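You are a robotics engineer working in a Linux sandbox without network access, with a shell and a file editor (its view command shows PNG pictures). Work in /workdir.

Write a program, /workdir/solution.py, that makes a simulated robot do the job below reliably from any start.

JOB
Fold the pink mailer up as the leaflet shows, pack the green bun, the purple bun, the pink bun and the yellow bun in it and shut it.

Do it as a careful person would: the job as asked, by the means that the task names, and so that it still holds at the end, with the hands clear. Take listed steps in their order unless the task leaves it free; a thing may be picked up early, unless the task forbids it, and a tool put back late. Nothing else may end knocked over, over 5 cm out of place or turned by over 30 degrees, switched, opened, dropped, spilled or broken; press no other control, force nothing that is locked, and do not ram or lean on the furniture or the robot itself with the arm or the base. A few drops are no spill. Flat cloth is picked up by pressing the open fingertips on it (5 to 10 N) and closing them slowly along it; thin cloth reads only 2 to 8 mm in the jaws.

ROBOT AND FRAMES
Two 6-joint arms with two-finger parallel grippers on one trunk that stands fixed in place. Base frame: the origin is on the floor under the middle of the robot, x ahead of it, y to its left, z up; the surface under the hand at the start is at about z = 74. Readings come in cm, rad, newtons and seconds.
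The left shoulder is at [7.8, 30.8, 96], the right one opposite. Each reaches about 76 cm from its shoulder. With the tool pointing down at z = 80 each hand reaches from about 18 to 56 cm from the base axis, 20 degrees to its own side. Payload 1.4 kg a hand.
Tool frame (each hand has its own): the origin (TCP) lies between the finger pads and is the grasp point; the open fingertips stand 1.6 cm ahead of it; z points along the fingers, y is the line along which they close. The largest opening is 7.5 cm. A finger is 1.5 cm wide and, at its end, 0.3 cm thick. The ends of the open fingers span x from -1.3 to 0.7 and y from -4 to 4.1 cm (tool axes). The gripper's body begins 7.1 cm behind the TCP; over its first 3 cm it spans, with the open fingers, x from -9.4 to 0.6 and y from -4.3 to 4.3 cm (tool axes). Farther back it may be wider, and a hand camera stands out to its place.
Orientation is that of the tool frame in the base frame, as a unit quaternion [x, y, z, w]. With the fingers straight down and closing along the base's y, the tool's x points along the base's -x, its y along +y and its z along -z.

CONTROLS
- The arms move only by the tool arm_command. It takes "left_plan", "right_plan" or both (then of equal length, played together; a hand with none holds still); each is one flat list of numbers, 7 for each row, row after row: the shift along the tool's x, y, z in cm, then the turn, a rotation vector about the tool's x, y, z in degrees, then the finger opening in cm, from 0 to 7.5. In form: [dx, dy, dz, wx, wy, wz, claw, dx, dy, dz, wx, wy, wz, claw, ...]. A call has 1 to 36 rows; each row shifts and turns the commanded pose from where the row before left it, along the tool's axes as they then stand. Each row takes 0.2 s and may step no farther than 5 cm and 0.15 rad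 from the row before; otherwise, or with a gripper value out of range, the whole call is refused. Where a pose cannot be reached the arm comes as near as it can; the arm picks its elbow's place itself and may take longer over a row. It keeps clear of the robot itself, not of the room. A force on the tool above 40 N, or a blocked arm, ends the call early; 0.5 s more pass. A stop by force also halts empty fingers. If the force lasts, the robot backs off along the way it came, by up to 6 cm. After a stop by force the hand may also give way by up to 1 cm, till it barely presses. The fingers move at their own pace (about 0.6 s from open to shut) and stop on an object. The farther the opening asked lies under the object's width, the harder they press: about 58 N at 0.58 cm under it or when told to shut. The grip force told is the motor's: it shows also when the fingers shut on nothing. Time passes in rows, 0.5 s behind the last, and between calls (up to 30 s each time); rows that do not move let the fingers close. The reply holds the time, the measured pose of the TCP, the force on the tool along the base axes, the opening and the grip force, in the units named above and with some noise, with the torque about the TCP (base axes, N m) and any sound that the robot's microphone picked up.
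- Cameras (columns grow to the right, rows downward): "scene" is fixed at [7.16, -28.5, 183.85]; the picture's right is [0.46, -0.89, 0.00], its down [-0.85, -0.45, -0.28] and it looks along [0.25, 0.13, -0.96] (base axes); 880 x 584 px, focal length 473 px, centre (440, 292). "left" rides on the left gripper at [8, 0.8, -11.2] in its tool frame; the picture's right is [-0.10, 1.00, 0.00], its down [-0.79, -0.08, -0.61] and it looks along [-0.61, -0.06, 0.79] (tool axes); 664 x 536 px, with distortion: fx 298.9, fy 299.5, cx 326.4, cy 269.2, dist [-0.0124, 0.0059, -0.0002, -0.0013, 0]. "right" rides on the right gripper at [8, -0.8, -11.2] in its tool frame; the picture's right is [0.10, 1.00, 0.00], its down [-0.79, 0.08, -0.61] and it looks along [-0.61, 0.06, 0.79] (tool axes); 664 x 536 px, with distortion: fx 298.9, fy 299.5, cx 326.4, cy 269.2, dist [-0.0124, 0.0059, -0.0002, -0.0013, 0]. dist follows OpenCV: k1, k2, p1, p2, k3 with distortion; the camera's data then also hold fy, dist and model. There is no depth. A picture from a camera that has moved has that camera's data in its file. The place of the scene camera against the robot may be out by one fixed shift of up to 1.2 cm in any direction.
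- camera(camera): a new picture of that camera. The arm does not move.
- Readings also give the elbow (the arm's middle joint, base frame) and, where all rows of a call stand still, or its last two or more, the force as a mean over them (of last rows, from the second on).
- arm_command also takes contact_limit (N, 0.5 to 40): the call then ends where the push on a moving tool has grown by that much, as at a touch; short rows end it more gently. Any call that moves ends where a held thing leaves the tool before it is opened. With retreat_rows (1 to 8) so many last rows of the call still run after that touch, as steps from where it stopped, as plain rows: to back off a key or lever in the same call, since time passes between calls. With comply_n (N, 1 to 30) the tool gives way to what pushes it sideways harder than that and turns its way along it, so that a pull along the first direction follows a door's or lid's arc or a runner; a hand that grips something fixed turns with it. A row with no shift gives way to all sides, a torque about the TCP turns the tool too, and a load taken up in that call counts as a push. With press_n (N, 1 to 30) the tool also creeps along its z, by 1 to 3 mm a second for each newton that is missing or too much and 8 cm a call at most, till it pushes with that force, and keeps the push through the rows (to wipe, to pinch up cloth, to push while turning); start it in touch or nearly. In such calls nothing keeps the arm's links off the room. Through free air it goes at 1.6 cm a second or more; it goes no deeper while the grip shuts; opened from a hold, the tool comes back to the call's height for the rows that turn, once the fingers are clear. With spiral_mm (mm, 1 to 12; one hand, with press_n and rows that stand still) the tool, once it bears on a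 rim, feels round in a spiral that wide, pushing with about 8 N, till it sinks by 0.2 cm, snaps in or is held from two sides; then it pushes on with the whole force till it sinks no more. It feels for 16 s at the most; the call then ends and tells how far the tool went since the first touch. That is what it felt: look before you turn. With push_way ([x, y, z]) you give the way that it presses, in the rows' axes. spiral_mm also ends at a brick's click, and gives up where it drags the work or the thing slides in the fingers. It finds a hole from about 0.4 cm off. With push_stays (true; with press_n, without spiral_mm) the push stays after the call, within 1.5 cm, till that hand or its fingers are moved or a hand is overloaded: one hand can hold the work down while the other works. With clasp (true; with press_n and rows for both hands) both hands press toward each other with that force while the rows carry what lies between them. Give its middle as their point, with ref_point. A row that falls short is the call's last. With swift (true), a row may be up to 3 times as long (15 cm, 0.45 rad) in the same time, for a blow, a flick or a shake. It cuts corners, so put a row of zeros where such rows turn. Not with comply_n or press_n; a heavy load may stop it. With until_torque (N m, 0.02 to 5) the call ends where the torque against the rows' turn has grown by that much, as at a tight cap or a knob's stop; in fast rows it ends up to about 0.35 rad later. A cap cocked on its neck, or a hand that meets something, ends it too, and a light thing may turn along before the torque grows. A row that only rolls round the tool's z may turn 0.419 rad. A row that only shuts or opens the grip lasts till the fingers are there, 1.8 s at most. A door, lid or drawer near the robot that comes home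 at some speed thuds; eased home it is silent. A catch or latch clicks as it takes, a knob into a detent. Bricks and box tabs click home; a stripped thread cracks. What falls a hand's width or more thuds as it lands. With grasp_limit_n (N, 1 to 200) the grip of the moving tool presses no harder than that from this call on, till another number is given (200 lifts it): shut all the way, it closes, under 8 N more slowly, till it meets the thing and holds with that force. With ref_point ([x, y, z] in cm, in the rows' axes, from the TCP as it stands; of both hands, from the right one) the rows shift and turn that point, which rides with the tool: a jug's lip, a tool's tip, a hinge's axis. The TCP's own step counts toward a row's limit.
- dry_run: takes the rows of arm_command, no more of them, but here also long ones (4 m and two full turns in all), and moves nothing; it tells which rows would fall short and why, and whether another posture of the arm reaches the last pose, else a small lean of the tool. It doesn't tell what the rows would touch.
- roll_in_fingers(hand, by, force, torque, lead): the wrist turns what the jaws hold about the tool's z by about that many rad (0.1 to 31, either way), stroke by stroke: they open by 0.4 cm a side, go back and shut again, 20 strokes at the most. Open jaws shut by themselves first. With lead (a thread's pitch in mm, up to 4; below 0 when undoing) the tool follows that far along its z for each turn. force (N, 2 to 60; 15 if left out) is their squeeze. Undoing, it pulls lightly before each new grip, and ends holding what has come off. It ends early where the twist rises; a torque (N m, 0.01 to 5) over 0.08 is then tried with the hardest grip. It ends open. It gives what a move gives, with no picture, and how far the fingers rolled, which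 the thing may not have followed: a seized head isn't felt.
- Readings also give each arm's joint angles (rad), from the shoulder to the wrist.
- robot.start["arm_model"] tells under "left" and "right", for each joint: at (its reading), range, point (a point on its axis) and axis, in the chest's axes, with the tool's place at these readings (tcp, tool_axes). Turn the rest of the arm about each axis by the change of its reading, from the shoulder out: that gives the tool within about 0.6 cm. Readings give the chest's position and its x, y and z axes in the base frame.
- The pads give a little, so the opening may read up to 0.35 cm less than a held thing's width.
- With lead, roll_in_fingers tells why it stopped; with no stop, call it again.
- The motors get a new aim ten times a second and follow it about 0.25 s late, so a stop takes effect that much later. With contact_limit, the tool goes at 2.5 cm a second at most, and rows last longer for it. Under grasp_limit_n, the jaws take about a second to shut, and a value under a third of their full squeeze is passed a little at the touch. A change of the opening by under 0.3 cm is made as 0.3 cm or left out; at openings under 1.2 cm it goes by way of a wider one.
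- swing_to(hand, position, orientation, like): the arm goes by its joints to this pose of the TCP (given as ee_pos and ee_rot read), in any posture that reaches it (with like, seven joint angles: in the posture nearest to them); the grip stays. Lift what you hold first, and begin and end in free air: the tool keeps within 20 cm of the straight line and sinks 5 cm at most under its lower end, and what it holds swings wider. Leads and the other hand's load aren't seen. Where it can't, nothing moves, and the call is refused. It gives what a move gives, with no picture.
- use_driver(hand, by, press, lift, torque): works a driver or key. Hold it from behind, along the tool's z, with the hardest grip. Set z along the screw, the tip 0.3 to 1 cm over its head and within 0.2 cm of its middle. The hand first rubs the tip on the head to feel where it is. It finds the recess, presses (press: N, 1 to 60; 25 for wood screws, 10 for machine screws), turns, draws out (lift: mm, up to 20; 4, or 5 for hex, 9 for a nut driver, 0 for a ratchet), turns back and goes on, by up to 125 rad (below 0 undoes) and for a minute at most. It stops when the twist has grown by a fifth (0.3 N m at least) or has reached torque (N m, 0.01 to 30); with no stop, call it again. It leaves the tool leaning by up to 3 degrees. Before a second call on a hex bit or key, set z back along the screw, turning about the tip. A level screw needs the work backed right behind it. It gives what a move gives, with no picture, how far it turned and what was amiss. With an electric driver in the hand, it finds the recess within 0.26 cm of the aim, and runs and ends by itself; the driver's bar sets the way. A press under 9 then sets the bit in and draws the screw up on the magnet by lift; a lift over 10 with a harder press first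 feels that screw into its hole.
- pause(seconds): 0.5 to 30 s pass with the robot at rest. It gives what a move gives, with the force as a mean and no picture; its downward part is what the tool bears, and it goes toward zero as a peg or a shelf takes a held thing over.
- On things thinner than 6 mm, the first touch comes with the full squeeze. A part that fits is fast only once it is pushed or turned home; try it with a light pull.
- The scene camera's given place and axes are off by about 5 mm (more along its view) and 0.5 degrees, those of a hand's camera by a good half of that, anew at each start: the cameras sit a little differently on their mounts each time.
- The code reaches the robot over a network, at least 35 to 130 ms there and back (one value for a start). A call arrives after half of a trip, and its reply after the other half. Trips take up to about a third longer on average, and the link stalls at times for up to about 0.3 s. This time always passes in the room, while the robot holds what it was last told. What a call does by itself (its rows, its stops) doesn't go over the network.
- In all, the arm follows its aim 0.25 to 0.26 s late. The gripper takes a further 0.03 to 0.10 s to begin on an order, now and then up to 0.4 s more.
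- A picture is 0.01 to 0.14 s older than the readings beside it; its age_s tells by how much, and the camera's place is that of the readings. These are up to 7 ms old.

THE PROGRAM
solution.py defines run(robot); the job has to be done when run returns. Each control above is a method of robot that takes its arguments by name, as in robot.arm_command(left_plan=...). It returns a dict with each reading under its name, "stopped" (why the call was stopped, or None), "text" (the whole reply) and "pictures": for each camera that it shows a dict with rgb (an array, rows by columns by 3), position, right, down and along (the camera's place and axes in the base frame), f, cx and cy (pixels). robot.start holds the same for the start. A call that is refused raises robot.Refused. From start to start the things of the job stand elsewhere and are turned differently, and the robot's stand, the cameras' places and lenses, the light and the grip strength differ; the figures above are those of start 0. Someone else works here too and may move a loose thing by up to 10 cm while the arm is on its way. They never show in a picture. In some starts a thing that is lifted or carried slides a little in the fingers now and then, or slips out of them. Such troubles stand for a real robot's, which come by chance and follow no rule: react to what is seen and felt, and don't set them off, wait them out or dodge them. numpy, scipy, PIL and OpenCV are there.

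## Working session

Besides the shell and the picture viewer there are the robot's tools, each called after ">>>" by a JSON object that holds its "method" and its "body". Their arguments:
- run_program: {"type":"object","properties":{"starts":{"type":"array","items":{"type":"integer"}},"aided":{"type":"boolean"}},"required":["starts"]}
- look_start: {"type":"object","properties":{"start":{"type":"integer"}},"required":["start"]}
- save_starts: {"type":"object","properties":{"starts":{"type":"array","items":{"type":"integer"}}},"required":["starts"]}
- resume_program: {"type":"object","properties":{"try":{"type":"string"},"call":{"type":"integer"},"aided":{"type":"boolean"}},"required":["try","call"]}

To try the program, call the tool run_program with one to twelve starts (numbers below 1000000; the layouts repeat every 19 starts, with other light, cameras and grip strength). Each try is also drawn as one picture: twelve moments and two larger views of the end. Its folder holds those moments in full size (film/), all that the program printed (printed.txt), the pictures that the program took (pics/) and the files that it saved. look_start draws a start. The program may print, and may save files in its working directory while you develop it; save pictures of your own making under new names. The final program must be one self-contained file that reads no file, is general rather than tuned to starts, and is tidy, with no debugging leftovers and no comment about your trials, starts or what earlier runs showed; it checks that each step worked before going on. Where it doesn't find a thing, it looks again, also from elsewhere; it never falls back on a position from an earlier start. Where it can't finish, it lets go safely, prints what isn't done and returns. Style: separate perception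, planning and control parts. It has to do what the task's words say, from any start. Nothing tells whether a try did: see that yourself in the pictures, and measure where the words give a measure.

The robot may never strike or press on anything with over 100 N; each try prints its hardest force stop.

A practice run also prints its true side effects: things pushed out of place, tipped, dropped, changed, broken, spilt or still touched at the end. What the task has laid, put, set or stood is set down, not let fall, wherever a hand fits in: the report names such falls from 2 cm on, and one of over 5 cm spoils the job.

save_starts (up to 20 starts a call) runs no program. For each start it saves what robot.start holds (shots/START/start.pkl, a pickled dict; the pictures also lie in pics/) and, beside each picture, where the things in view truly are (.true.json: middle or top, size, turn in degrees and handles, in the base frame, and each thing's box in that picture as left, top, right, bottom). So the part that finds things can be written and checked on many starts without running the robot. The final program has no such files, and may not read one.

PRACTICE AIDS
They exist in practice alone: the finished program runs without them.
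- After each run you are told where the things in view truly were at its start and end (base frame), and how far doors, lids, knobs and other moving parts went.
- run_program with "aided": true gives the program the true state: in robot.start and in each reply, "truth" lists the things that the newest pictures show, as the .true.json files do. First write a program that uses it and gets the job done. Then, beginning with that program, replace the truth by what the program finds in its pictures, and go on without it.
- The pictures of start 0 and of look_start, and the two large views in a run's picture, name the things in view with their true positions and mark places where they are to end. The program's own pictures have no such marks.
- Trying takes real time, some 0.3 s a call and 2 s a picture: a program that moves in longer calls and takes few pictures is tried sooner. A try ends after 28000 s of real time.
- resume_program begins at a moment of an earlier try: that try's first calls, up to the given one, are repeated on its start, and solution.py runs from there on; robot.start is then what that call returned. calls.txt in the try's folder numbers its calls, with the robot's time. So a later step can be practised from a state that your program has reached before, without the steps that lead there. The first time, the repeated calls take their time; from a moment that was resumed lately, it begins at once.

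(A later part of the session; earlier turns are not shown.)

```bash
cd /workdir/dev; cat src/60_job.py; cat x1.py
```

```text
# ======================================================================== the job

def parked(hand):
    return place((27, 42 * SIDE[hand], 99), upright(hand))


class Hands:
    """Looking, and moving about among the things."""

    def __init__(self, robot):
        self.rig = Rig(robot)
        self.world = World(self.rig.cal)

    @property
    def mailer(self):
        return self.world.mailer

    @mailer.setter
    def mailer(self, mailer):
        self.world.mailer = mailer

    def survey(self):
        """Find the flat blank, the leaflet and the table's edge in the scene picture."""
        rig, world = self.rig, self.world
        rig.play({h: rig.rows(h, parked(h), 7.5, step=4) for h in HANDS})
        scene = rig.look("scene")
        blank, _ = search_blank([scene])
        if blank is None:
            raise Unfinished("the mailer was not found")
        rig.card_colour["scene"] = scene.card_colour()
        scene.classify(rig.card_colour["scene"])
        for _ in range(2):
            fit = Fit([scene], Mailer(blank), {}, place_spread=(3, 3, 5))
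            blank, scene.pose = fit.mailer.pose, fit.cameras[0]
        self.mailer, rig.scene_pose = fit.mailer, scene.pose
        world.leaflet = leaflet_dots(find_leaflet([scene])[0])
        world.table_edge = find_table_edge([scene])
        note("survey", pose3(blank), fit.share(), "leaflet", world.leaflet[[0, 432]], "edge", world.table_edge)  # DEV

    def calibrate(self):
        """Look at the flat blank from several postures to learn each arm's errors."""
        rig, blank = self.rig, self.mailer.pose
        x, y = np.clip(blank[:2, 3], (30, -14), (38, 14))
        postures = [((2, 16, 22), (0.1, -0.1), 10), ((2, 16, 10), (0.0, -0.1), 90), ((-2, 12, 8), (0.1, -0.7), 85),
                    ((9, 14, 9), (0.5, -0.4), 30), ((3, 24, 8), (-0.2, 0.1), 0), ((3, 14, 9), (-0.1, -0.5), 0),
                    ((8, 18, 12), (0.2, 0.0), 50)]
        seen = {h: [] for h in HANDS}
        for (dx, dy, dz), (lean_x, lean_y), roll in postures:
            plans = {}
            for h in HANDS:
                s = SIDE[h]
                attitude = aim((lean_x, s * lean_y, -1), (-cosd(roll), s * sind(roll), 0))
                plans[h] = rig.rows(h, place((x + dx, y + s * dy, TABLE + dz), attitude), step=4, swing=8)
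            rig.play(plans)
            for h in HANDS:
                view = rig.look(h)
                camera, covariance, share = fit_camera_to_blank(view, blank, len(rig.cal[h].views) < 3)
                note("cal", h, share, untwist(inverse(view.pose) @ camera))  # DEV
                if share > 0.55:
                    rig.cal[h].add(view.read, camera, covariance)
                    seen[h].append(view)
        for h in HANDS:
            cal = rig.cal[h]
            if len(seen[h]) < 4:
                raise Unfinished("the %s camera did not make out the flat mailer" % h)
            rig.card_colour[h] = np.median([view.card_colour() for view in seen[h]], axis=0)
            tips = find_fingertips(seen[h], cal.mount())
            if tips is not None:
                cal.fingertips = (FINGERTIPS, tips)
                cal.solve()
            note("x", cal.x)  # DEV

    def other_arm(self, hand):
        other = OTHER[hand]
        return self.world.arm(other, self.rig.goal(other), self.rig.opening[other])

    def go(self, hand, pose, opening=None):
        """Move to a pose by a free way."""
        rig, cal = self.rig, self.rig.cal[hand]
        opening = rig.opening[hand] if opening is None else opening
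        room = Room(cal, np.vstack([self.mailer.dots(), self.world.things()]), self.other_arm(hand))
        end = cal.joints_for(pose)
        way = None if joint_margin(end) < 1 else room.route(arm_joints(hand, rig.aim[hand]), end, max(opening, rig.opening[hand]))
        if way is None:
            note("no way", hand, joint_margin(end), end is not None and room.gaps(end, opening), room.gaps(arm_joints(hand, rig.aim[hand]), opening))  # DEV
            raise Setback("no free way for the %s hand" % hand)
        rig.play({hand: rig.route_rows(hand, way, opening)})

    def best_pose(self, hand, poses, width=0.0, other_arm=None, **how):
        """The first of the poses that has the most room."""
        other_arm = self.other_arm(hand) if other_arm is None else other_arm
        scored = [(self.world.hand_score(hand, self.mailer, p, width, other_arm, **how) - 0.01 * i, p) for i, p in enumerate(poses)]
        note("best pose", hand, np.argmax([s for s, _ in scored]), "%.2f" % max(s for s, _ in scored))  # DEV
        return max(scored, key=lambda found: found[0])[1]

    def stand_by(self, hand):
        """Take the hand out of the way, to where its camera sees the mailer."""
        self.go(hand, self.best_pose(hand, watch_poses(hand, apply(self.mailer.pose, (0, 6 * SIDE[hand], 3))), 3.0), 3.0)

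    def observe(self, cameras, scans=(), loose=2.0):
        """Bring the model up to date from new pictures. `scans` names creases with the angles that they may have."""
        views = [self.rig.look(camera) for camera in cameras]
        spreads = {name: 0.5 if name.endswith(("top", "inner", "outer")) and abs(angle) < 1 else loose
                   for name, angle in self.mailer.angles.items()}
        spreads["base"] = 4.0 if self.mailer.angles["base"] > 3 else 0.1
        spreads.update({name: 8.0 for name, _ in scans})
        fit = self.fit(views, self.mailer, spreads, scans)
        if fit.share()[0] < 0.55:
            found = self.fit(views, search_mailer(views, self.mailer), spreads, scans)
            fit = max(fit, found, key=lambda f: f.support.sum())
        report(self, views, fit)  # DEV
        if fit.share()[0] < 0.4:
            raise Setback("the mailer was not made out")
        self.mailer = fit.mailer
        return fit

    @staticmethod
    def fit(views, mailer, spreads, scans):
        for _ in range(2):
            for name, angles in scans:
                mailer = mailer.folded({name: scan_crease(views, mailer, name, angles)[0]})
            fit = Fit(views, mailer, spreads)
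            mailer = fit.mailer
        return fit

    def hold_down(self, hand, spots, busy):
        """Press the card on the table at one of the spots, clear of the other hand at its `busy` pose."""
        width = 4.0
        poses = [self.mailer.pose @ place((x, y, CARD), upright(hand, roll), (0, 0, TIP)) for x, y in spots for roll in (0, 40, 90, -40)]
        pose = self.best_pose(hand, poses, width, self.world.arm(OTHER[hand], busy, 5.0), touching=True)
        self.go(hand, shift(0, 0, 2.5) @ pose, width)
        higher = self.rig.touch_down(hand, pose)
        self.rig.move(hand, shift(0, 0, higher - 0.7) @ pose)
        show(self, hand, "hold %.2f" % higher)  # DEV

    def lift_off(self, hand):
        self.rig.nudge(hand, (0, 0, 3.5))

    def pinch(self, hand):
        """Shut the fingers on a flap."""
        self.rig.move(hand, self.rig.goal(hand), 0.0, rest=3, grasp_limit_n=200)
        show(self, hand, "pinch %.2f" % self.rig.width(hand))  # DEV
        if not 0.08 < self.rig.width(hand) < 0.7:
            raise Setback("the %s hand missed a flap" % hand)

    def take(self, grip, opening=3.0, back=4.0, bend=(), scans=(), cameras=()):
        """Take hold of a flap that stands free. Shutting the fingers changes the creases by `bend`."""
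        def held():
            return self.mailer.folded({name: self.mailer.angles[name] + by for name, by in bend})

        hand = grip.hand
        self.go(hand, grip.pose(held()) @ shift(0, 0, -back), opening)
        self.observe([hand, *cameras], scans)
        self.rig.move(hand, [grip.pose(held()) @ shift(0, 0, -back), grip.pose(held())], step=1.5)
        self.pinch(hand)
        self.mailer = held()

    def let_go(self, hand, opening=3.0, back=4.0):
        pose = self.rig.goal(hand)
        self.rig.play({hand: [(pose, opening)] * 2 + self.rig.rows(hand, pose @ shift(0, 0, -back), opening, step=1.5)})

    def lead(self, grip, states, press=0.0, pace=1.0):
        """Lead the held flap through these states of the mailer."""
        poses, last = [], self.mailer
        for state in states:
            change = untwist(inverse(grip.pose(last)) @ grip.pose(state))
            count = int(max(np.linalg.norm(change[:3]) / 1.5, np.linalg.norm(change[3:]) / 5) / pace) + 1
            poses += [shift(0, 0, -press) @ grip.pose(m) for m in between(last, state, count)]
            last = state
        self.rig.move(grip.hand, poses)
        self.mailer = last
        show(self, grip.hand, "led w %.2f" % self.rig.width(grip.hand))  # DEV
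        if self.rig.width(grip.hand) < 0.08:
            raise Setback("a flap slipped from the %s hand" % grip.hand)


class Job(Hands):
    LIFT = 72.0

    def poke(self, hand):
        """Rub the back ear's edge up with one pad, till the ear stays off the table."""
        rig, ear, reach = self.rig, hand + " back ear", 4.75
        self.go(hand, poke_pose(hand, self.mailer, reach + 0.8, 2.5), POKE_WIDTH)
        self.observe([hand])
        table = rig.touch_down(hand, poke_pose(hand, self.mailer, reach + 0.8, 0.0))
        show(self, hand, "table %.2f" % table)  # DEV
        path = [(reach + 0.8, -0.1), (reach - 1.3, -0.1), (reach - 1.3, -0.1)]
        path += [(reach * cosd(a) - 1.3, reach * sind(a)) for a in (3, 6, 10, 15, 20, 25, 30, 35, 40, 42, 42, 42)]
        rig.move(hand, [poke_pose(hand, self.mailer, out, table + up) for out, up in path], step=0.6)
        show(self, hand, "poked")  # DEV
        rig.move(hand, poke_pose(hand, self.mailer, reach + 1.5, 4.0), step=1.5)
        self.observe([hand], [(ear, np.arange(0, 30, 2.0))])
        if self.mailer.angles[ear] < 7:
            raise Setback("the ear did not come up")

    def lift_back_wall(self):
        """Raise the back wall and the lid by an ear. Returns the grip, which goes on holding it."""
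        rig, world = self.rig, self.world

        def score(grip):
            return min(world.hand_score(grip.hand, self.mailer, pose, POKE_WIDTH, touching=True) for pose in
                       (poke_pose(grip.hand, self.mailer, 5.5, 0), *scoop_poses(grip, self.mailer))) + 0.01 * SIDE[grip.hand] * yaw_of(self.mailer.pose)

        grip = max((ear_grip(h, "back", 20, 3.25, 3.2) for h in HANDS), key=score)
        hand, helper = grip.hand, OTHER[grip.hand]
        self.hold_down(helper, [(7.9, y * SIDE[helper]) for y in (7, 3)], poke_pose(hand, self.mailer, 3, 0))
        self.poke(hand)
        beside, around = scoop_poses(grip, self.mailer)
        self.go(hand, shift(0, 0, 2) @ beside, SCOOP_WIDTH)
        rig.move(hand, [beside, around], step=1.2)
        self.pinch(hand)
        self.mailer = self.mailer.folded({grip.panel: SCOOP_ANGLE})
        self.lift_off(helper)
        self.stand_by(helper)
        here = self.mailer.pose
        wish = (here[0, 3], -SIDE[hand] * here[1, 3], -SIDE[hand] * yaw_of(here))
        stand = world.best_stand(hand, wish, lambda p: world.held_score(grip, lift_states(grip, self.mailer.moved(p), self.LIFT)))
        self.lead(grip, [self.mailer.moved(stand)], press=-0.1)
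        self.lead(grip, lift_states(grip, self.mailer, self.LIFT), press=0.1)
        rig.wait(5)
        self.lead(grip, [self.mailer.folded({"back": rest_after(self.LIFT), grip.panel: 35})])
        return grip

    def carry(self, grip, wish, score):
        """Slide the mailer, with its creases at rest, to the best place near the wished one."""
        stand = self.world.best_stand(grip.hand, wish, lambda pose: score(self.mailer.moved(pose)))
        self.lead(grip, [self.mailer.moved(stand)], press=-0.1)

    def crease(self, grip, wish, peak):
        """Hold a wall bent well past its goal, and ease it back to where it rests."""
        wall = HINGES[grip.panel][0]
        self.carry(grip, wish, lambda m: self.world.held_score(grip, [m] + crease_states(grip, m, peak + 4)))
        states = crease_states(grip, self.mailer, peak + 4)
        self.lead(grip, states, press=0.15)
        self.rig.look(OTHER[grip.hand])  # DEV
        show(self, grip.hand, "peak")  # DEV
        self.rig.wait(8)
        self.lead(grip, states[-2:0:-1] + [self.mailer.folded({wall: rest_after(peak), grip.panel: 0})])

    def change_hands(self, first):
        """Pass the back wall to the other hand, whose ear is still flat, and give its crease a first set."""
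        world, second = self.world, ear_grip(OTHER[first.hand], "back")

        def score(m):
            raised = m.folded({"back": 58})
            return min(world.held_score(first, [m, raised]),
                       world.held_score(second, [raised] + between(raised, m.folded({"back": 120}), 3), 4.0))

        self.carry(first, (35, -6, 8), score)
        self.lead(first, [self.mailer.folded({"back": 60})], press=0.1)
        self.take(second, scans=[("back", np.arange(45, 66, 3.0))])
        self.let_go(first.hand)
        self.mailer = self.mailer.folded({first.panel: 24})
        self.stand_by(first.hand)
        self.lead(second, [self.mailer.folded({"back": 75})], press=0.1)
        self.crease(second, (37, 0, 0), 153)
        return second

    def take_front_wall(self, back_grip):
        """One hand tips the front off the table, and the other takes the front wall by its ear."""
        world, grip = self.world, ear_grip(OTHER[back_grip.hand], "front", 40)

        def tipped(m):
            return m.folded({"base": 24, "back": m.angles["back"] - 9})

        def score(m):
            held = tipped(m).folded({"base": 20, "front": 14})
            return min(world.held_score(back_grip, [tipped(m), m], 4.0),
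                       world.held_score(grip, [held, m.folded({"front": 55}), m.folded({"front": 106})], 4.0))

        self.carry(back_grip, (36, -8, -22), score)
        rest = self.mailer.angles["back"]
        self.lead(back_grip, [tipped(self.mailer)], press=0.05)
        self.take(grip, bend=[("base", -4), ("front", 14)], scans=[("base", np.arange(14, 30, 2.0))], cameras=["scene"])
        self.let_go(back_grip.hand)
        self.stand_by(back_grip.hand)
        self.lead(grip, [self.mailer.folded({"base": 0, "front": 55, "back": rest - 11})])
        return grip

    def raise_walls(self):
        back = self.change_hands(self.lift_back_wall())
        save(self, "back1")  # DEV
        front = self.take_front_wall(back)
        save(self, "front1")  # DEV
        self.finish_walls(front)

    def finish_walls(self, front):
        self.lead(front, [self.mailer.folded({"front": 75})], press=0.1)
        self.crease(front, (36, 8, 10), 124)
        self.carry(front, (38, 0, 0), lambda m: self.world.held_score(front, [m], 4.0))
        self.let_go(front.hand)
        self.stand_by(front.hand)
        self.observe([*HANDS, "scene"], [("back", np.arange(60, 100, 3.0)), ("front", np.arange(55, 90, 3.0))])
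        save(self, "walls")  # DEV

    def steady(self, hand):
        """Take the mailer by its front wall."""
        grip = wall_grip(hand)
        self.take(grip, 3.5, 4.5)
        return grip

    def present(self, grip, poses):
        """Bring the mailer to where the other hand reaches `poses(mailer)` well, and hold it down there."""
        world, hand = self.world, OTHER[grip.hand]
        here = self.mailer.pose
        self.lead(grip, [self.mailer.folded({"front": 88})])
        self.carry(grip, (here[0, 3], -SIDE[grip.hand] * here[1, 3], -SIDE[grip.hand] * yaw_of(here)), lambda m: min(
            world.stand_score(m), world.reach_score(grip.hand, m, [grip.pose(m), grip.pose(m) @ shift(0, 0, -5)]),
            world.reach_score(hand, m, poses(m))))
        self.lead(grip, [self.mailer], press=0.5)

    def release(self, grip):
        self.lead(grip, [self.mailer])
        self.let_go(grip.hand, 3.5, 4.5)
        self.stand_by(grip.hand)

    def fold_ear(self, grip, wall, peak=152):
        rig, hand = self.rig, OTHER[grip.hand]
        ear = "%s %s ear" % (hand, wall)
        self.present(grip, lambda m: [ear_push_pose(hand, m, wall, a) @ shift(0, 0, -back) for a, back in ((-20, 4), (-20, 0), (62, 5), (peak, 0))])

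        def sweep(first, last):
            return [(ear_push_pose(hand, self.mailer, wall, a), 0.0) for a in np.linspace(first, last, int(abs(last - first) / 12) + 2)]

        self.go(hand, ear_push_pose(hand, self.mailer, wall, self.mailer.angles[ear] - 20) @ shift(0, 0, -4), 0.0)
        self.observe([hand])
        rows = sweep(self.mailer.angles[ear] - 20, peak)
        rig.follow(hand, [(rows[0][0] @ shift(0, 0, -4), 0.0)] + rows)
        show(self, hand, "ear pushed")  # DEV
        rig.insist(hand, rows[-1][0])
        rig.look(hand)  # DEV
        show(self, hand, "ear insisted")  # DEV
        rig.wait(5)
        rows = sweep(peak, 62)
        rig.follow(hand, rows + [(rows[-1][0] @ shift(0, 0, -5), 0.0)], step=1.5, swing=7)
        self.mailer = self.mailer.folded({ear: rest_after(peak)})
        self.observe([hand], [(ear, np.arange(40, 112, 3.0))])

    def straighten(self, hand):
        """Pull the back wall upright by the lid's wing."""
        grip = wing_grip(hand)
        self.take(grip)
        self.lead(grip, [self.mailer.folded({"back": 92, "lid": 3, grip.panel: 5})])
        self.rig.wait(3)
        self.lead(grip, [self.mailer.folded({"back": 87, "lid": 0, grip.panel: 2})])
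        self.let_go(hand)
        self.observe([hand], [("back", np.arange(70, 93, 2.0))])

    def raise_end(self, grip):
        """Tip the mailer so that the other hand gets under its end flap, and push that flap upright."""
        rig, hand = self.rig, OTHER[grip.hand]
        self.present(grip, lambda m: [end_push_row(hand, m, 4, 0, 4.4, 60, -3.0)[0] @ shift(0, 0, -4), end_push_row(hand, m, 80, 30, 4.4, 60)[0]])
        flat = self.mailer
        self.lead(grip, [flat.folded({"base": 18})])
        under = end_push_row(hand, flat, 4, 0, 4.4, 60, -3.0)[0]
        self.go(hand, under @ shift(0, 0, -4), 0.0)
        self.observe([hand], [("base", np.arange(10, 24, 2.0))])
        rig.move(hand, under, step=1.5)
        rig.follow(hand, [end_push_row(hand, flat, 18, 4, 4.4, 60, -3.0)])
        self.lead(grip, [flat], press=0.5)
        show(self, hand, "under")  # DEV
        rig.follow(hand, [end_push_row(hand, flat, a, a / 3, 4.4, 60, -3.0 + a / 32) for a in (30, 45, 60, 80)])
        rig.look(hand)  # DEV
        show(self, hand, "upright")  # DEV
        rows = [end_push_row(hand, flat, a, a / 4, 4.4, 60) for a in (60, 38)]
        rig.follow(hand, rows + [(rows[-1][0] @ shift(0, 0, -4), 0.0)], step=1.5)
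        self.mailer = end_state(hand, flat, 42, 10)
        self.observe([hand], [(hand + " outer", np.arange(20, 62, 3.0))])

    def roll_end(self, hand):
        """Push the end flap up, and roll its inner wall over between the fingers till the tab stands in its slot."""
        rig = self.rig
        outer = self.mailer.angles[hand + " outer"] - 8
        self.go(hand, end_push_row(hand, self.mailer, outer, 10, 4.4, 60)[0] @ shift(0, 0, -3), 0.0)
        self.observe([hand])
        rig.follow(hand, [end_push_row(hand, self.mailer, a, a / 3, 4.4, 60) for a in np.linspace(outer, 78, 4)])
        rig.follow(hand, [roll_row(hand, self.mailer, *a) for a in ROLL], step=0.7)
        show(self, hand, "rolled w %.2f" % rig.width(hand))  # DEV
        home = roll_row(hand, self.mailer, 90, 180, 4.9)[0]
        rig.move(hand, home, 0.0, step=0.2, rest=5, holding=False, grasp_limit_n=35)
        show(self, hand, "squeezed w %.2f" % rig.width(hand))  # DEV
        if not 0.6 < rig.width(hand) < 1.15:
            raise Setback("the inner wall did not come home")
        rig.play({hand: [(home, 1.3), (home, 1.3), (shift(0, 0, -0.3) @ home, 1.3), (shift(0, 0, -0.3) @ home, 1.3)]}, holding=False, grasp_limit_n=200)
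        show(self, hand, "eased w %.2f" % rig.width(hand))  # DEV
        self.let_go(hand, 2.5, 8)
        self.mailer = self.mailer.folded({hand + " outer": 90, hand + " top": 78, hand + " inner": 102})
        self.observe([hand])

    def seat_end(self, hand):
        """Press on the rolled wall's top till its tab clicks."""
        rig = self.rig
        rig.move(hand, seat_pose(hand, self.mailer, 8.0), 0.0, rest=2, holding=False)
        rig.insist(hand, seat_pose(hand, self.mailer, 7.6))
        rig.nudge(hand, (0, 0, -1.8), step=0.5, rest=1)
        show(self, hand, "pressed %s" % rig.heard("click"))  # DEV
        rig.nudge(hand, (0, 0, 3.5))
        self.mailer = self.mailer.folded({hand + " outer": 90, hand + " top": 90, hand + " inner": 90})
@guarded
def run(robot):
    job=load(robot,'040_start10','end1'); rig=job.rig
    job.mailer=job.mailer.folded({'right outer':90,'right top':90,'right inner':90,'right front ear':90,'right back ear':90,'front':90})
    g=job.steady('right'); job.raise_end(g); hand='left'
    job.present(g, lambda m: [end_push_row(hand, m, 35, 10, 4.4, 60)[0] @ shift(0, 0, -4), roll_row(hand, m, 84, 55, 4.4)[0], roll_row(hand, m, 90, 180, 5)[0]])
    job.roll_end(hand); job.seat_end(hand); job.stand_by(hand); job.observe([hand,'scene']); save(job,'tray')
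```

```bash
cd /workdir/dev; cat src/30_vision.py src/32_track.py src/33_things.py
```

```text
# ======================================================================== perception

class View:
    """A picture with its lens, its pose and its colours as log ratios, which shade leaves alone."""

    def __init__(self, name, picture):
        self.name = name
        self.rgb = np.asarray(picture["rgb"])[..., :3]
        self.size = self.rgb.shape[:2]
        self.f = float(picture["f"])
        self.lens = np.array([[self.f, 0, picture["cx"]], [0, picture.get("fy", self.f), picture["cy"]], [0, 0, 1.0]])
        self.dist = np.array(picture.get("dist", np.zeros(5)), float)
        u, _, v = np.linalg.svd(np.stack([picture["right"], picture["down"], picture["along"]], 1))
        self.told = shift(*picture["position"])
        self.told[:3, :3] = u @ v
        self.pose = self.told
        logs = np.log(cv2.GaussianBlur(self.rgb.astype(np.float32), (0, 0), 0.8) + 6)
        self.red, self.blue, self.light = logs[..., 0] - logs[..., 1], logs[..., 2] - logs[..., 1], logs.mean(2)
        self.read = self.pink = self.wood = self.dull = self.paper = None

    def rays(self, pixels):
        flat = cv2.undistortPoints(np.asarray(pixels, float).reshape(-1, 1, 2), self.lens, self.dist)[:, 0]
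        return np.c_[flat, np.ones(len(flat))]

    def project(self, points, pose=None):
        """Pixels and depths of points given in the base frame."""
        local = apply(inverse(self.pose if pose is None else pose), points)
        depth = np.maximum(local[..., 2], 1e-3)
        x, y = np.clip(local[..., 0] / depth, -3, 3), np.clip(local[..., 1] / depth, -3, 3)
        k1, k2, p1, p2, k3 = self.dist
        r2 = x * x + y * y
        gain = 1 + r2 * (k1 + r2 * (k2 + r2 * k3))
        x, y = x * gain + 2 * p1 * x * y + p2 * (r2 + 2 * x * x), y * gain + p1 * (r2 + 2 * y * y) + 2 * p2 * x * y
        return np.stack([self.lens[0, 0] * x + self.lens[0, 2], self.lens[1, 1] * y + self.lens[1, 2]], -1), local[..., 2]

    def holds(self, pixels, border=4):
        return ((pixels > border) & (pixels < np.array(self.size[::-1]) - 1 - border)).all(-1)

    def card_colour(self):
        """The card's colour in this picture, or None if there is next to none of it."""
        pink = (self.red > 0.16) & (self.red < 0.6) & (self.blue > -0.19) & (self.light > np.log(70))
        if pink.sum() < 1500:
            return None
        return [float(np.median(layer[pink])) for layer in (self.red, self.blue, self.light)]

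    def classify(self, card):
        """Mark card, table top and the dull grey of the robot, given the card's colour."""
        red, blue, light = self.red - card[0], self.blue - card[1], self.light - card[2]
        pink = np.exp(-(np.maximum(np.maximum(-red, red - 0.15), 0) / 0.13) ** 4 - (blue / 0.17) ** 4)
        self.pink = (pink * np.clip((light + 1.2) / 0.3, 0, 1)).astype(np.float32)
        self.wood = ((blue < -0.22) & (red > -0.25)).astype(np.float32)
        self.dull = ((red < -0.15) & (blue > -0.22) & (light < -0.45)).astype(np.float32)
        self.paper = ((red < -0.17) & (blue > -0.22) & (light > -0.1)).astype(np.float32)

    def card_mask(self):
        colour = self.card_colour()
        if colour is None:
            return np.zeros(self.size, np.uint8)
        mask = (np.hypot(self.red - colour[0], self.blue - colour[1]) < 0.14) & (self.light > colour[2] - 0.75)
        return cv2.morphologyEx(mask.astype(np.uint8), cv2.MORPH_OPEN, np.ones((3, 3)))


def sample(layer, pixels):
    return map_coordinates(layer, [pixels[..., 1], pixels[..., 0]], order=1, mode="nearest")


def meet_level(camera, rays, height):
    """Where rays of a camera meet a level plane, and their depths."""
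    way = rays @ camera[:3, :3].T
    depth = (height - camera[2, 3]) / np.minimum(way[:, 2], -0.05)
    return camera[:3, 3] + way * depth[:, None], depth


def card_border(view):
    """Points on the border of the card's pink face, but for where the grey hand hides it."""
    colour, mask = view.card_colour(), view.card_mask()
    _, labels, stats, _ = cv2.connectedComponentsWithStats(mask)
    mask = np.isin(labels, 1 + np.flatnonzero(stats[1:, cv2.CC_STAT_AREA] > 1000)).astype(np.uint8)
    rims = [c[:, 0] for c in cv2.findContours(mask, cv2.RETR_LIST, cv2.CHAIN_APPROX_NONE)[0] if len(c) > 12]
    if not rims:
        return np.zeros((0, 2))
    points = np.vstack(rims).astype(float)
    points = points[view.holds(points)]
    down, across = np.gradient(cv2.GaussianBlur(mask.astype(np.float32), (0, 0), 1.5))
    outward = -np.c_[sample(across, points), sample(down, points)]
    outward /= np.linalg.norm(outward, axis=1)[:, None] + 1e-9
    steps = np.arange(-3, 3.01, 0.25)
    bright = cv2.GaussianBlur(view.rgb[..., 0].astype(np.float32) + view.rgb[..., 2], (0, 0), 0.7)
    profile = sample(bright, points[:, None] + steps[:, None] * outward[:, None])
    fall = np.maximum(profile[:, :-2] - profile[:, 2:], 0) ** 3 + 1e-6
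    points = points + outward * ((fall * steps[1:-1]).sum(1) / fall.sum(1))[:, None]
    beyond = points + 5 * outward
    grey = (sample(view.red, beyond) < colour[0] - 0.15) & (sample(view.light, beyond) < colour[2] - 0.45)
    return points[~grey & (profile[:, 2] > 1.15 * profile[:, -3])]


def search_blank(views):
    """Rough place of the flat blank from one or more pictures, and the share of it that is seen."""
    cell = 0.5
    xs, ys = np.arange(-15, 100, cell), np.arange(-85, 85, cell)
    ground = np.stack(np.meshgrid(xs, ys, [TABLE + CARD], indexing="ij"), -1)[:, :, 0]
    votes = np.zeros(ground.shape[:2], np.float32)
    for view in views:
        colour = view.card_colour()
        if colour is not None:
            wood = (view.blue < colour[1] - 0.2) & (view.red > 0.08)
            pixels, depth = view.project(ground)
            votes += sample(view.card_mask().astype(np.float32) - wood, pixels) * (view.holds(pixels) & (depth > 1))
    reach = np.arange(-32, 32.01, cell)
    patch = np.stack(np.meshgrid(reach, reach, [0], indexing="ij"), -1)[:, :, 0]
    best = (0.0, None)
    for yaw in range(-90, 91, 2):
        distance = BLANK.distance(apply(turn("z", -yaw), patch))
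        stencil = ((distance < 0) * 1.0 - ((distance > 0) & (distance < 3))).astype(np.float32)
        score = cv2.matchTemplate(np.clip(votes, -1, 1), stencil, cv2.TM_CCORR) / np.abs(stencil).sum()
        i, j = np.unravel_index(score.argmax(), score.shape)
        if score[i, j] > best[0]:
            best = (float(score[i, j]), on_table(xs[i] + 32, ys[j] + 32, yaw))
    return best[1], best[0]


def fit_camera_to_blank(view, blank, rough):
    """The camera pose that puts the card's border on the flat blank's outline.

    Returns the pose, its covariance and the share of the border that fits.
    """
    border = card_border(view)
    if len(border) < 150:
        return view.pose, None, 0.0
    rays = view.rays(border[::max(1, len(border) // 700)])
    first = inverse(blank) @ view.pose

    def miss(camera):
        points, depth = meet_level(camera, rays, CARD)
        return BLANK.distance(points) * view.f / depth

    def refine(camera):
        x = np.zeros(6)
        for scale, stiffness in ((8, 4), (3, 1.5), (1.2, 0.3), (0.6, 0.1)):
            fit = least_squares(lambda y: np.r_[miss(camera @ twist(y)), y * stiffness], x, loss="cauchy",
                                f_scale=scale, ftol=1e-4, max_nfev=25)
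            x = fit.x
        camera = camera @ twist(x)
        return float(np.mean(np.abs(miss(camera)) < 1.0)), camera, fit.jac

    guesses = [first]
    if rough:
        steps = np.arange(-8, 8.1, 2)
        tried = [first @ twist((0, 0, 0, a, b, c)) for a in steps for b in steps for c in steps[1:-1:2]]
        tried.sort(key=lambda camera: np.minimum(np.abs(miss(camera)), 12).mean())
        guesses += tried[:4]
    share, camera, slope = max((refine(g) for g in guesses), key=lambda found: found[0])
    return blank @ camera, 4.0 * np.linalg.inv(slope.T @ slope + 1e-6 * np.eye(6)), share


FINGERTIPS = np.array([(0.66, -3.86, TIP), (0.66, 3.86, TIP)])


def find_fingertips(views, mount):
    """Image-plane places of the ends of both open fingers, seen against the card or the table."""
    coloured = np.max([cv2.GaussianBlur(v.rgb[..., 0].astype(np.float32), (0, 0), 0.6) / np.exp(v.card_colour()[2])
                       for v in views], axis=0)
    found = []
    for u, v in np.round(views[0].project(FINGERTIPS, mount)[0]).astype(int):
        patch = cv2.resize(coloured[v - 25:v + 30, u - 30:u + 30], None, fx=4, fy=4, interpolation=cv2.INTER_LINEAR)
        dark = patch < np.percentile(patch, 3) + 0.5 * (np.percentile(patch, 60) - np.percentile(patch, 3))
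        _, labels, stats, _ = cv2.connectedComponentsWithStats(dark.astype(np.uint8))
        rows, columns = np.nonzero(labels == 1 + stats[1:, cv2.CC_STAT_AREA].argmax())
        if rows.min() < 8 or rows.max() < patch.shape[0] - 2:
            return None
        end = rows < rows.min() + 12
        found.append((u - 30 + (columns[end].mean() - 1.5) / 4, v - 25 + (rows.min() - 2) / 4))
    return views[0].rays(found)[:, :2]


def _rims():
    """Points on the rims of all panels: panel, point, outward way, the panel beyond it or -1 at a cut edge."""
    names, rows = list(SHAPES), []
    for index, polygon in enumerate(SHAPES.values()):
        turning = np.sign(cv2.contourArea(polygon.astype(np.float32), oriented=True))
        for point, way in zip(*along_rim(polygon, 0.6)):
            out = turning * np.array([way[1], -way[0]])
            beyond = [i for i, name in enumerate(names) if i != index and
                      cv2.pointPolygonTest(SHAPES[name].astype(np.float32), tuple(point + 0.14 * out), False) > 0]
            rows.append((index, *point, *out, beyond[0] if beyond else -1))
    rows = np.array(rows)
    return rows[:, 0].astype(int), rows[:, 1:3], rows[:, 3:5], rows[:, 5].astype(int)


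RIM_PANEL, RIM_POINT, RIM_OUT, RIM_BEYOND = _rims()
FACES = [ConvexHull(polygon).equations for polygon in SHAPES.values()]


class Outline:
    """The edges of the modelled mailer that a camera should see, and how they look in its picture."""

    def __init__(self, view, mailer, only=None):
        self.view = view
        frames, eye = mailer.frames(), view.pose[:3, 3]
        eyes = np.einsum("kji,kj->ki", frames[:, :3, :3], eye - frames[:, :3, 3])
        above = eyes[:, 2] > CARD / 2
        cut = RIM_BEYOND < 0
        toward = eyes[RIM_PANEL] - np.c_[RIM_POINT, np.full(len(cut), CARD / 2)]
        side_shows = cut & (np.einsum("ij,ij->i", toward[:, :2], RIM_OUT) > 0.3 * np.linalg.norm(toward, axis=1))
        wanted = np.ones(len(cut), bool) if only is None else np.isin(RIM_PANEL, [list(SHAPES).index(n) for n in only])
        near = np.flatnonzero(wanted & (cut | (above[RIM_PANEL] != above[RIM_BEYOND])))
        far = np.flatnonzero(wanted & side_shows)
        rim, is_far = np.r_[near, far], np.r_[np.zeros(len(near), bool), np.ones(len(far), bool)]
        self.panel = RIM_PANEL[rim]
        up = np.where(above[self.panel] != is_far, 1.0, -1.0)
        self.flat = np.c_[RIM_POINT[rim], CARD / 2 * (1 + up)]
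        out = np.c_[RIM_OUT[rim], np.zeros(len(rim))]
        points = self.points(frames)
        self.pixels, depth = view.project(points)
        way = view.project(self.points(frames, np.cross(out, (0, 0, 0.05))))[0] - self.pixels
        self.length = np.minimum(np.linalg.norm(way, axis=1) / 0.05 * depth / view.f, 1.0)
        self.normal = way[:, ::-1] * (1, -1) / (np.linalg.norm(way, axis=1)[:, None] + 1e-9)
        darker = np.where(side_shows[rim, None], np.outer(-up, (0, 0, 1)), out)
        darker = view.project(self.points(frames, 0.05 * darker))[0] - self.pixels
        self.normal *= np.sign(np.einsum("ij,ij->i", darker, self.normal))[:, None]
        self.scale = view.f / np.maximum(depth, 1)
        keep = view.holds(self.pixels, 6) & (depth > 4) & (self.length > 0.25) & ~self._hidden(frames, eyes, points)
        on_card = self._crossings(frames, eyes, points + 0.15 * up[:, None] * frames[self.panel, :3, 2])[0]
        keep &= ~is_far | on_card.any(0)
        for name in ("panel", "flat", "pixels", "normal", "length", "scale"):
            setattr(self, name, getattr(self, name)[keep])

    def points(self, frames, offset=0.0):
        return np.einsum("nij,nj->ni", frames[self.panel, :3, :3], self.flat + offset) + frames[self.panel, :3, 3]

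    def _crossings(self, frames, eyes, points):
        """For each panel and point: does the line of sight meet the panel, and how far before the point."""
        meets, before = [], []
        for frame, eye, face in zip(frames, eyes, FACES):
            way = apply(inverse(frame), points) - eye
            share = (CARD / 2 - eye[2]) / np.where(np.abs(way[:, 2]) < 1e-6, 1e-6, way[:, 2])
            hit = eye[:2] + way[:, :2] * share[:, None]
            meets.append(((hit @ face[:, :2].T + face[:, 2]).max(1) < 0) & (share > 0))
            before.append((1 - share) * np.linalg.norm(way, axis=1))
        return np.array(meets) & (np.arange(len(frames))[:, None] != self.panel), np.array(before)

    def _hidden(self, frames, eyes, points):
        meets, before = self._crossings(frames, eyes, points)
        return (meets & (before > 0.35)).any(0)

    def strengths(self, reach):
        """Offsets along each edge's normal (pixels), and how much each looks like the card's border."""
        steps = np.arange(-reach - 3, reach + 8.1, 1.0)
        pixels = self.pixels[:, None] + steps[:, None] * self.normal[:, None]
        light, pink, dull = (sample(layer, pixels) for layer in (self.view.light, self.view.pink, self.view.dull))

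        def at(layer, offset):
            return layer[:, 3 + offset:layer.shape[1] - 8 + offset]

        fall = at(light, -1) - at(light, 1)
        change = np.maximum(fall, -0.5 * fall) + 0.12 * (at(pink, -1) - at(pink, 1))
        change = np.where(self.view.holds(at(pixels, 0), 2), change, 0)
        padded = np.pad(change, ((0, 0), (1, 1)), mode="edge")
        peak = (change >= padded[:, :-2]) & (change >= padded[:, 2:])
        bend = np.minimum(padded[:, :-2] - 2 * change + padded[:, 2:], -1e-6)
        offsets = at(steps[None], 0) + np.clip(0.5 * (padded[:, :-2] - padded[:, 2:]) / bend, -0.5, 0.5)
        robot = np.minimum(at(dull, 4), at(dull, 8))
        return offsets, peak * np.clip((change - 0.04) / 0.16, 0, 1) * at(pink, -3) * (1 - robot)

    def covered(self):
        """Edge points before which there is neither card nor table."""
        inside = self.pixels - 3 * self.normal
        return sample(self.view.pink, inside) + sample(self.view.wood, inside) < 0.3

    def support(self, slack=0.12):
        """How well the picture bears out each edge point, from 0 to 1."""
        spread = np.hypot(0.9, slack * self.scale)[:, None]
        offsets, strength = self.strengths(int(2.5 * spread.max(initial=1)) + 1)
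        return (strength * np.exp(-0.5 * (offsets / spread) ** 2)).max(1, initial=0)


def silhouette_score(views, mailer):
    """Card less table inside the mailer's silhouette, in square cm."""
    score = 0.0
    corners = [apply(mailer.frame(name), np.c_[polygon, np.full(len(polygon), CARD / 2)]) for name, polygon in SHAPES.items()]
    for view in views:
        pixels, depth = view.project(np.vstack(corners))
        mask = np.zeros(view.votes.shape, np.uint8)
        for polygon in np.split(np.round((pixels - 1.5) * 4).astype(np.int32), np.cumsum([len(c) for c in corners[:-1]])):
            cv2.fillPoly(mask, [polygon], 1, shift=4)
        score += float((view.votes * mask).sum()) * (4 * np.linalg.norm(view.pose[:3, 3] - view.centre) / view.f) ** 2
    return score


def search_mailer(views, mailer):
    """The place on the table, within a hand's width or two, at which the silhouette fits best."""
    for view in views:
        view.votes = cv2.resize(view.pink - view.wood, None, fx=0.25, fy=0.25, interpolation=cv2.INTER_AREA)
        view.centre = mailer.pose[:3, 3]
    for step in (6, 4, 3, 2, 1.2, 0.7, 0.4):
        tried = [mailer.moved(mailer.pose @ shift(step * i, step * j, 0) @ turn("z", 2.5 * step * k))
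                 for i in (0, -1, 1) for j in (0, -1, 1) for k in (0, -1, 1)]
        mailer = max(tried, key=lambda m: silhouette_score(views, m))
    return mailer


def scan_crease(views, mailer, name, angles):
    """The angle of one crease that the pictures bear out best, and the length of edge (cm) that speaks for it."""
    carried = [n for n in SHAPES if name in lineage(n)]
    scores = []
    for angle in angles:
        outlines = [Outline(view, mailer.folded({name: angle}), carried) for view in views]
        scores.append(sum(0.6 * ((o.support(0.18) - 0.3) * o.length)[~o.covered()].sum() for o in outlines))
    return float(angles[int(np.argmax(scores))]), max(scores)


class Fit:
    """The mailer's model pulled onto the edges in some pictures.

    Unknowns: the mailer's place on the table, its creases, and a small error of each camera's pose.
    """
    CAMERA_SPREAD = np.array([0.12, 0.12, 0.12, 0.3, 0.3, 0.3])

    def __init__(self, views, mailer, spreads, place_spread=(0.7, 0.7, 2.0), reaches=(0.9, 0.6, 0.35, 0.2, 0.12, 0.1)):
        self.views, self.first, self.names = views, mailer, list(spreads)
        self.told = [view.pose for view in views]
        spread = np.concatenate([place_spread, list(spreads.values())] + [self.CAMERA_SPREAD] * len(views))
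        x = np.zeros(len(spread))
        for reach in reaches:
            slope, miss = self._linearise(x, spread, reach)
            normal = slope.T @ slope + np.eye(len(x))
            x = x + spread * np.linalg.solve(normal, slope.T @ miss - x / spread)
        self.mailer, cameras = self._model(x)
        doubt = spread * np.sqrt(np.diag(np.linalg.inv(normal)))
        self.place_doubt, self.doubt = doubt[:3], dict(zip(self.names, doubt[3:]))
        self.camera_errors = x[3 + len(self.names):].reshape(-1, 6)
        support, panels = [], []
        for view, camera, told in zip(views, cameras, self.told):
            view.pose = camera
            outline = Outline(view, self.mailer)
            support.append(outline.support()[~outline.covered()])
            panels.append(outline.panel[~outline.covered()])
            view.pose = told
        self.cameras, self.support, self.panels = cameras, np.concatenate(support), np.concatenate(panels)

    def share(self, names=SHAPES):
        """The share of these panels' visible edges that was found, and the length of those edges (cm)."""
        chosen = self.support[np.isin(self.panels, [list(SHAPES).index(n) for n in names])]
        return (float(chosen.mean()) if len(chosen) else 0.0), 0.6 * len(chosen)

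    def _model(self, x):
        angles = {name: self.first.angles[name] + change for name, change in zip(self.names, x[3:])}
        mailer = self.first.folded(angles).moved(self.first.pose @ shift(x[0], x[1], 0) @ turn("z", x[2]))
        return mailer, [told @ twist(e) for told, e in zip(self.told, x[3 + len(self.names):].reshape(-1, 6))]

    def _linearise(self, x, spread, reach):
        mailer, cameras = self._model(x)
        nudged = [self._model(x + 0.01 * spread * e) for e in np.eye(len(x))]
        nudged = [(m.frames(), c) for m, c in nudged]
        slopes, misses = [], []
        for i, view in enumerate(self.views):
            view.pose = cameras[i]
            outline = Outline(view, mailer)
            view.pose = self.told[i]
            width = np.hypot(1.0, reach * outline.scale)[:, None]
            offsets, strength = outline.strengths(int(min(2.5 * width.max(initial=1), 45)) + 1)
            weights = strength * np.exp(-0.5 * (offsets / width) ** 2)
            total = weights.sum(1) + 1e-9
            miss = (weights * offsets).sum(1) / total
            scatter = (weights * (offsets - miss[:, None]) ** 2).sum(1) / total
            trust = np.sqrt(outline.length * total / (total + 0.3) / (1 + (0.08 * outline.scale) ** 2 + 2 * scatter)) / 1.5
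            moved = np.array([view.project(outline.points(frames), c[i])[0] - outline.pixels for frames, c in nudged])
            slopes.append(np.einsum("knj,nj->nk", moved, outline.normal) / 0.01 * trust[:, None])
            misses.append(miss * trust)
        return np.vstack(slopes), np.concatenate(misses)


LEAFLET_WIDTH, LEAFLET_HEIGHT, LEAFLET_LEAN = 42.0, 30.6, 29.5


def leaflet_points(flat):
    """Points (across, up) of the leaning leaflet, from the middle of its foot."""
    return apply(turn("y", LEAFLET_LEAN), np.c_[np.zeros(len(flat)), flat])


def find_leaflet(views):
    """Where the middle of the leaflet's foot stands: its white margin is to be brighter than what is round it."""
    corners = np.array([(-1, 0), (1, 0), (1, 2), (-1, 2)]) * (LEAFLET_WIDTH / 2, LEAFLET_HEIGHT / 2)
    rim, ways = along_rim(corners, 2.5)
    out = ways[:, ::-1] * (1, -1)
    best, steps = np.array([66.0, 0.0, 0.0]), [np.arange(-n, n + 1) for n in (9, 17, 4)]
    for size in (2.0, 0.8, 0.3):
        grid = best + np.stack(np.meshgrid(*steps), -1).reshape(-1, 3) * (size, size, 2.5 * size)
        poses = np.array([on_table(*g) for g in grid])
        score = np.zeros(len(grid))
        for view in views:
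            paper = cv2.morphologyEx(view.paper, cv2.MORPH_CLOSE, np.ones((7, 7)))
            seen = []
            for sign in (-1, 1):
                points = np.einsum("kij,nj->kni", poses[:, :3, :3], leaflet_points(rim + sign * size * out))
                pixels, depth = view.project(points + poses[:, None, :3, 3])
                seen.append((sample(paper, pixels), sample(view.wood, pixels), view.holds(pixels) & (depth > 5)))
            (inner, bare, known), (outer, table, known_too) = seen
            score += ((inner * (1 - outer) * (1 + table) - bare) * known * known_too).sum(1)
        best, steps = grid[score.argmax()], [np.arange(-3, 4)] * 3
    return on_table(*best), float(score.max())


def leaflet_dots(pose):
    """Points all over the leaflet and its prop."""
    across = np.linspace(-LEAFLET_WIDTH / 2, LEAFLET_WIDTH / 2, 25)
    face = leaflet_points(np.array([(y, h) for y in across for h in np.linspace(0.3, LEAFLET_HEIGHT, 18)]))
    ends = [(x, y, z) for y in across[[0, -1]] for x in np.arange(2, 17, 2) for z in np.arange(0.3, 1.7 * x, 2) if z < 18]
    return apply(pose, np.vstack([face, ends]))


def find_table_edge(views):
    """The least x at which the table top is seen."""
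    xs, ys = np.arange(6, 40, 0.5), np.arange(-55, 55, 1.0)
    ground = np.stack(np.meshgrid(xs, ys, [TABLE], indexing="ij"), -1)[:, :, 0]
    most = np.zeros(len(xs))
    for view in views:
        pixels, depth = view.project(ground)
        most = np.maximum(most, ((sample(view.wood, pixels) > 0.5) & view.holds(pixels) & (depth > 5)).sum(1))
    return float(xs[np.argmax(most > 12)])
```

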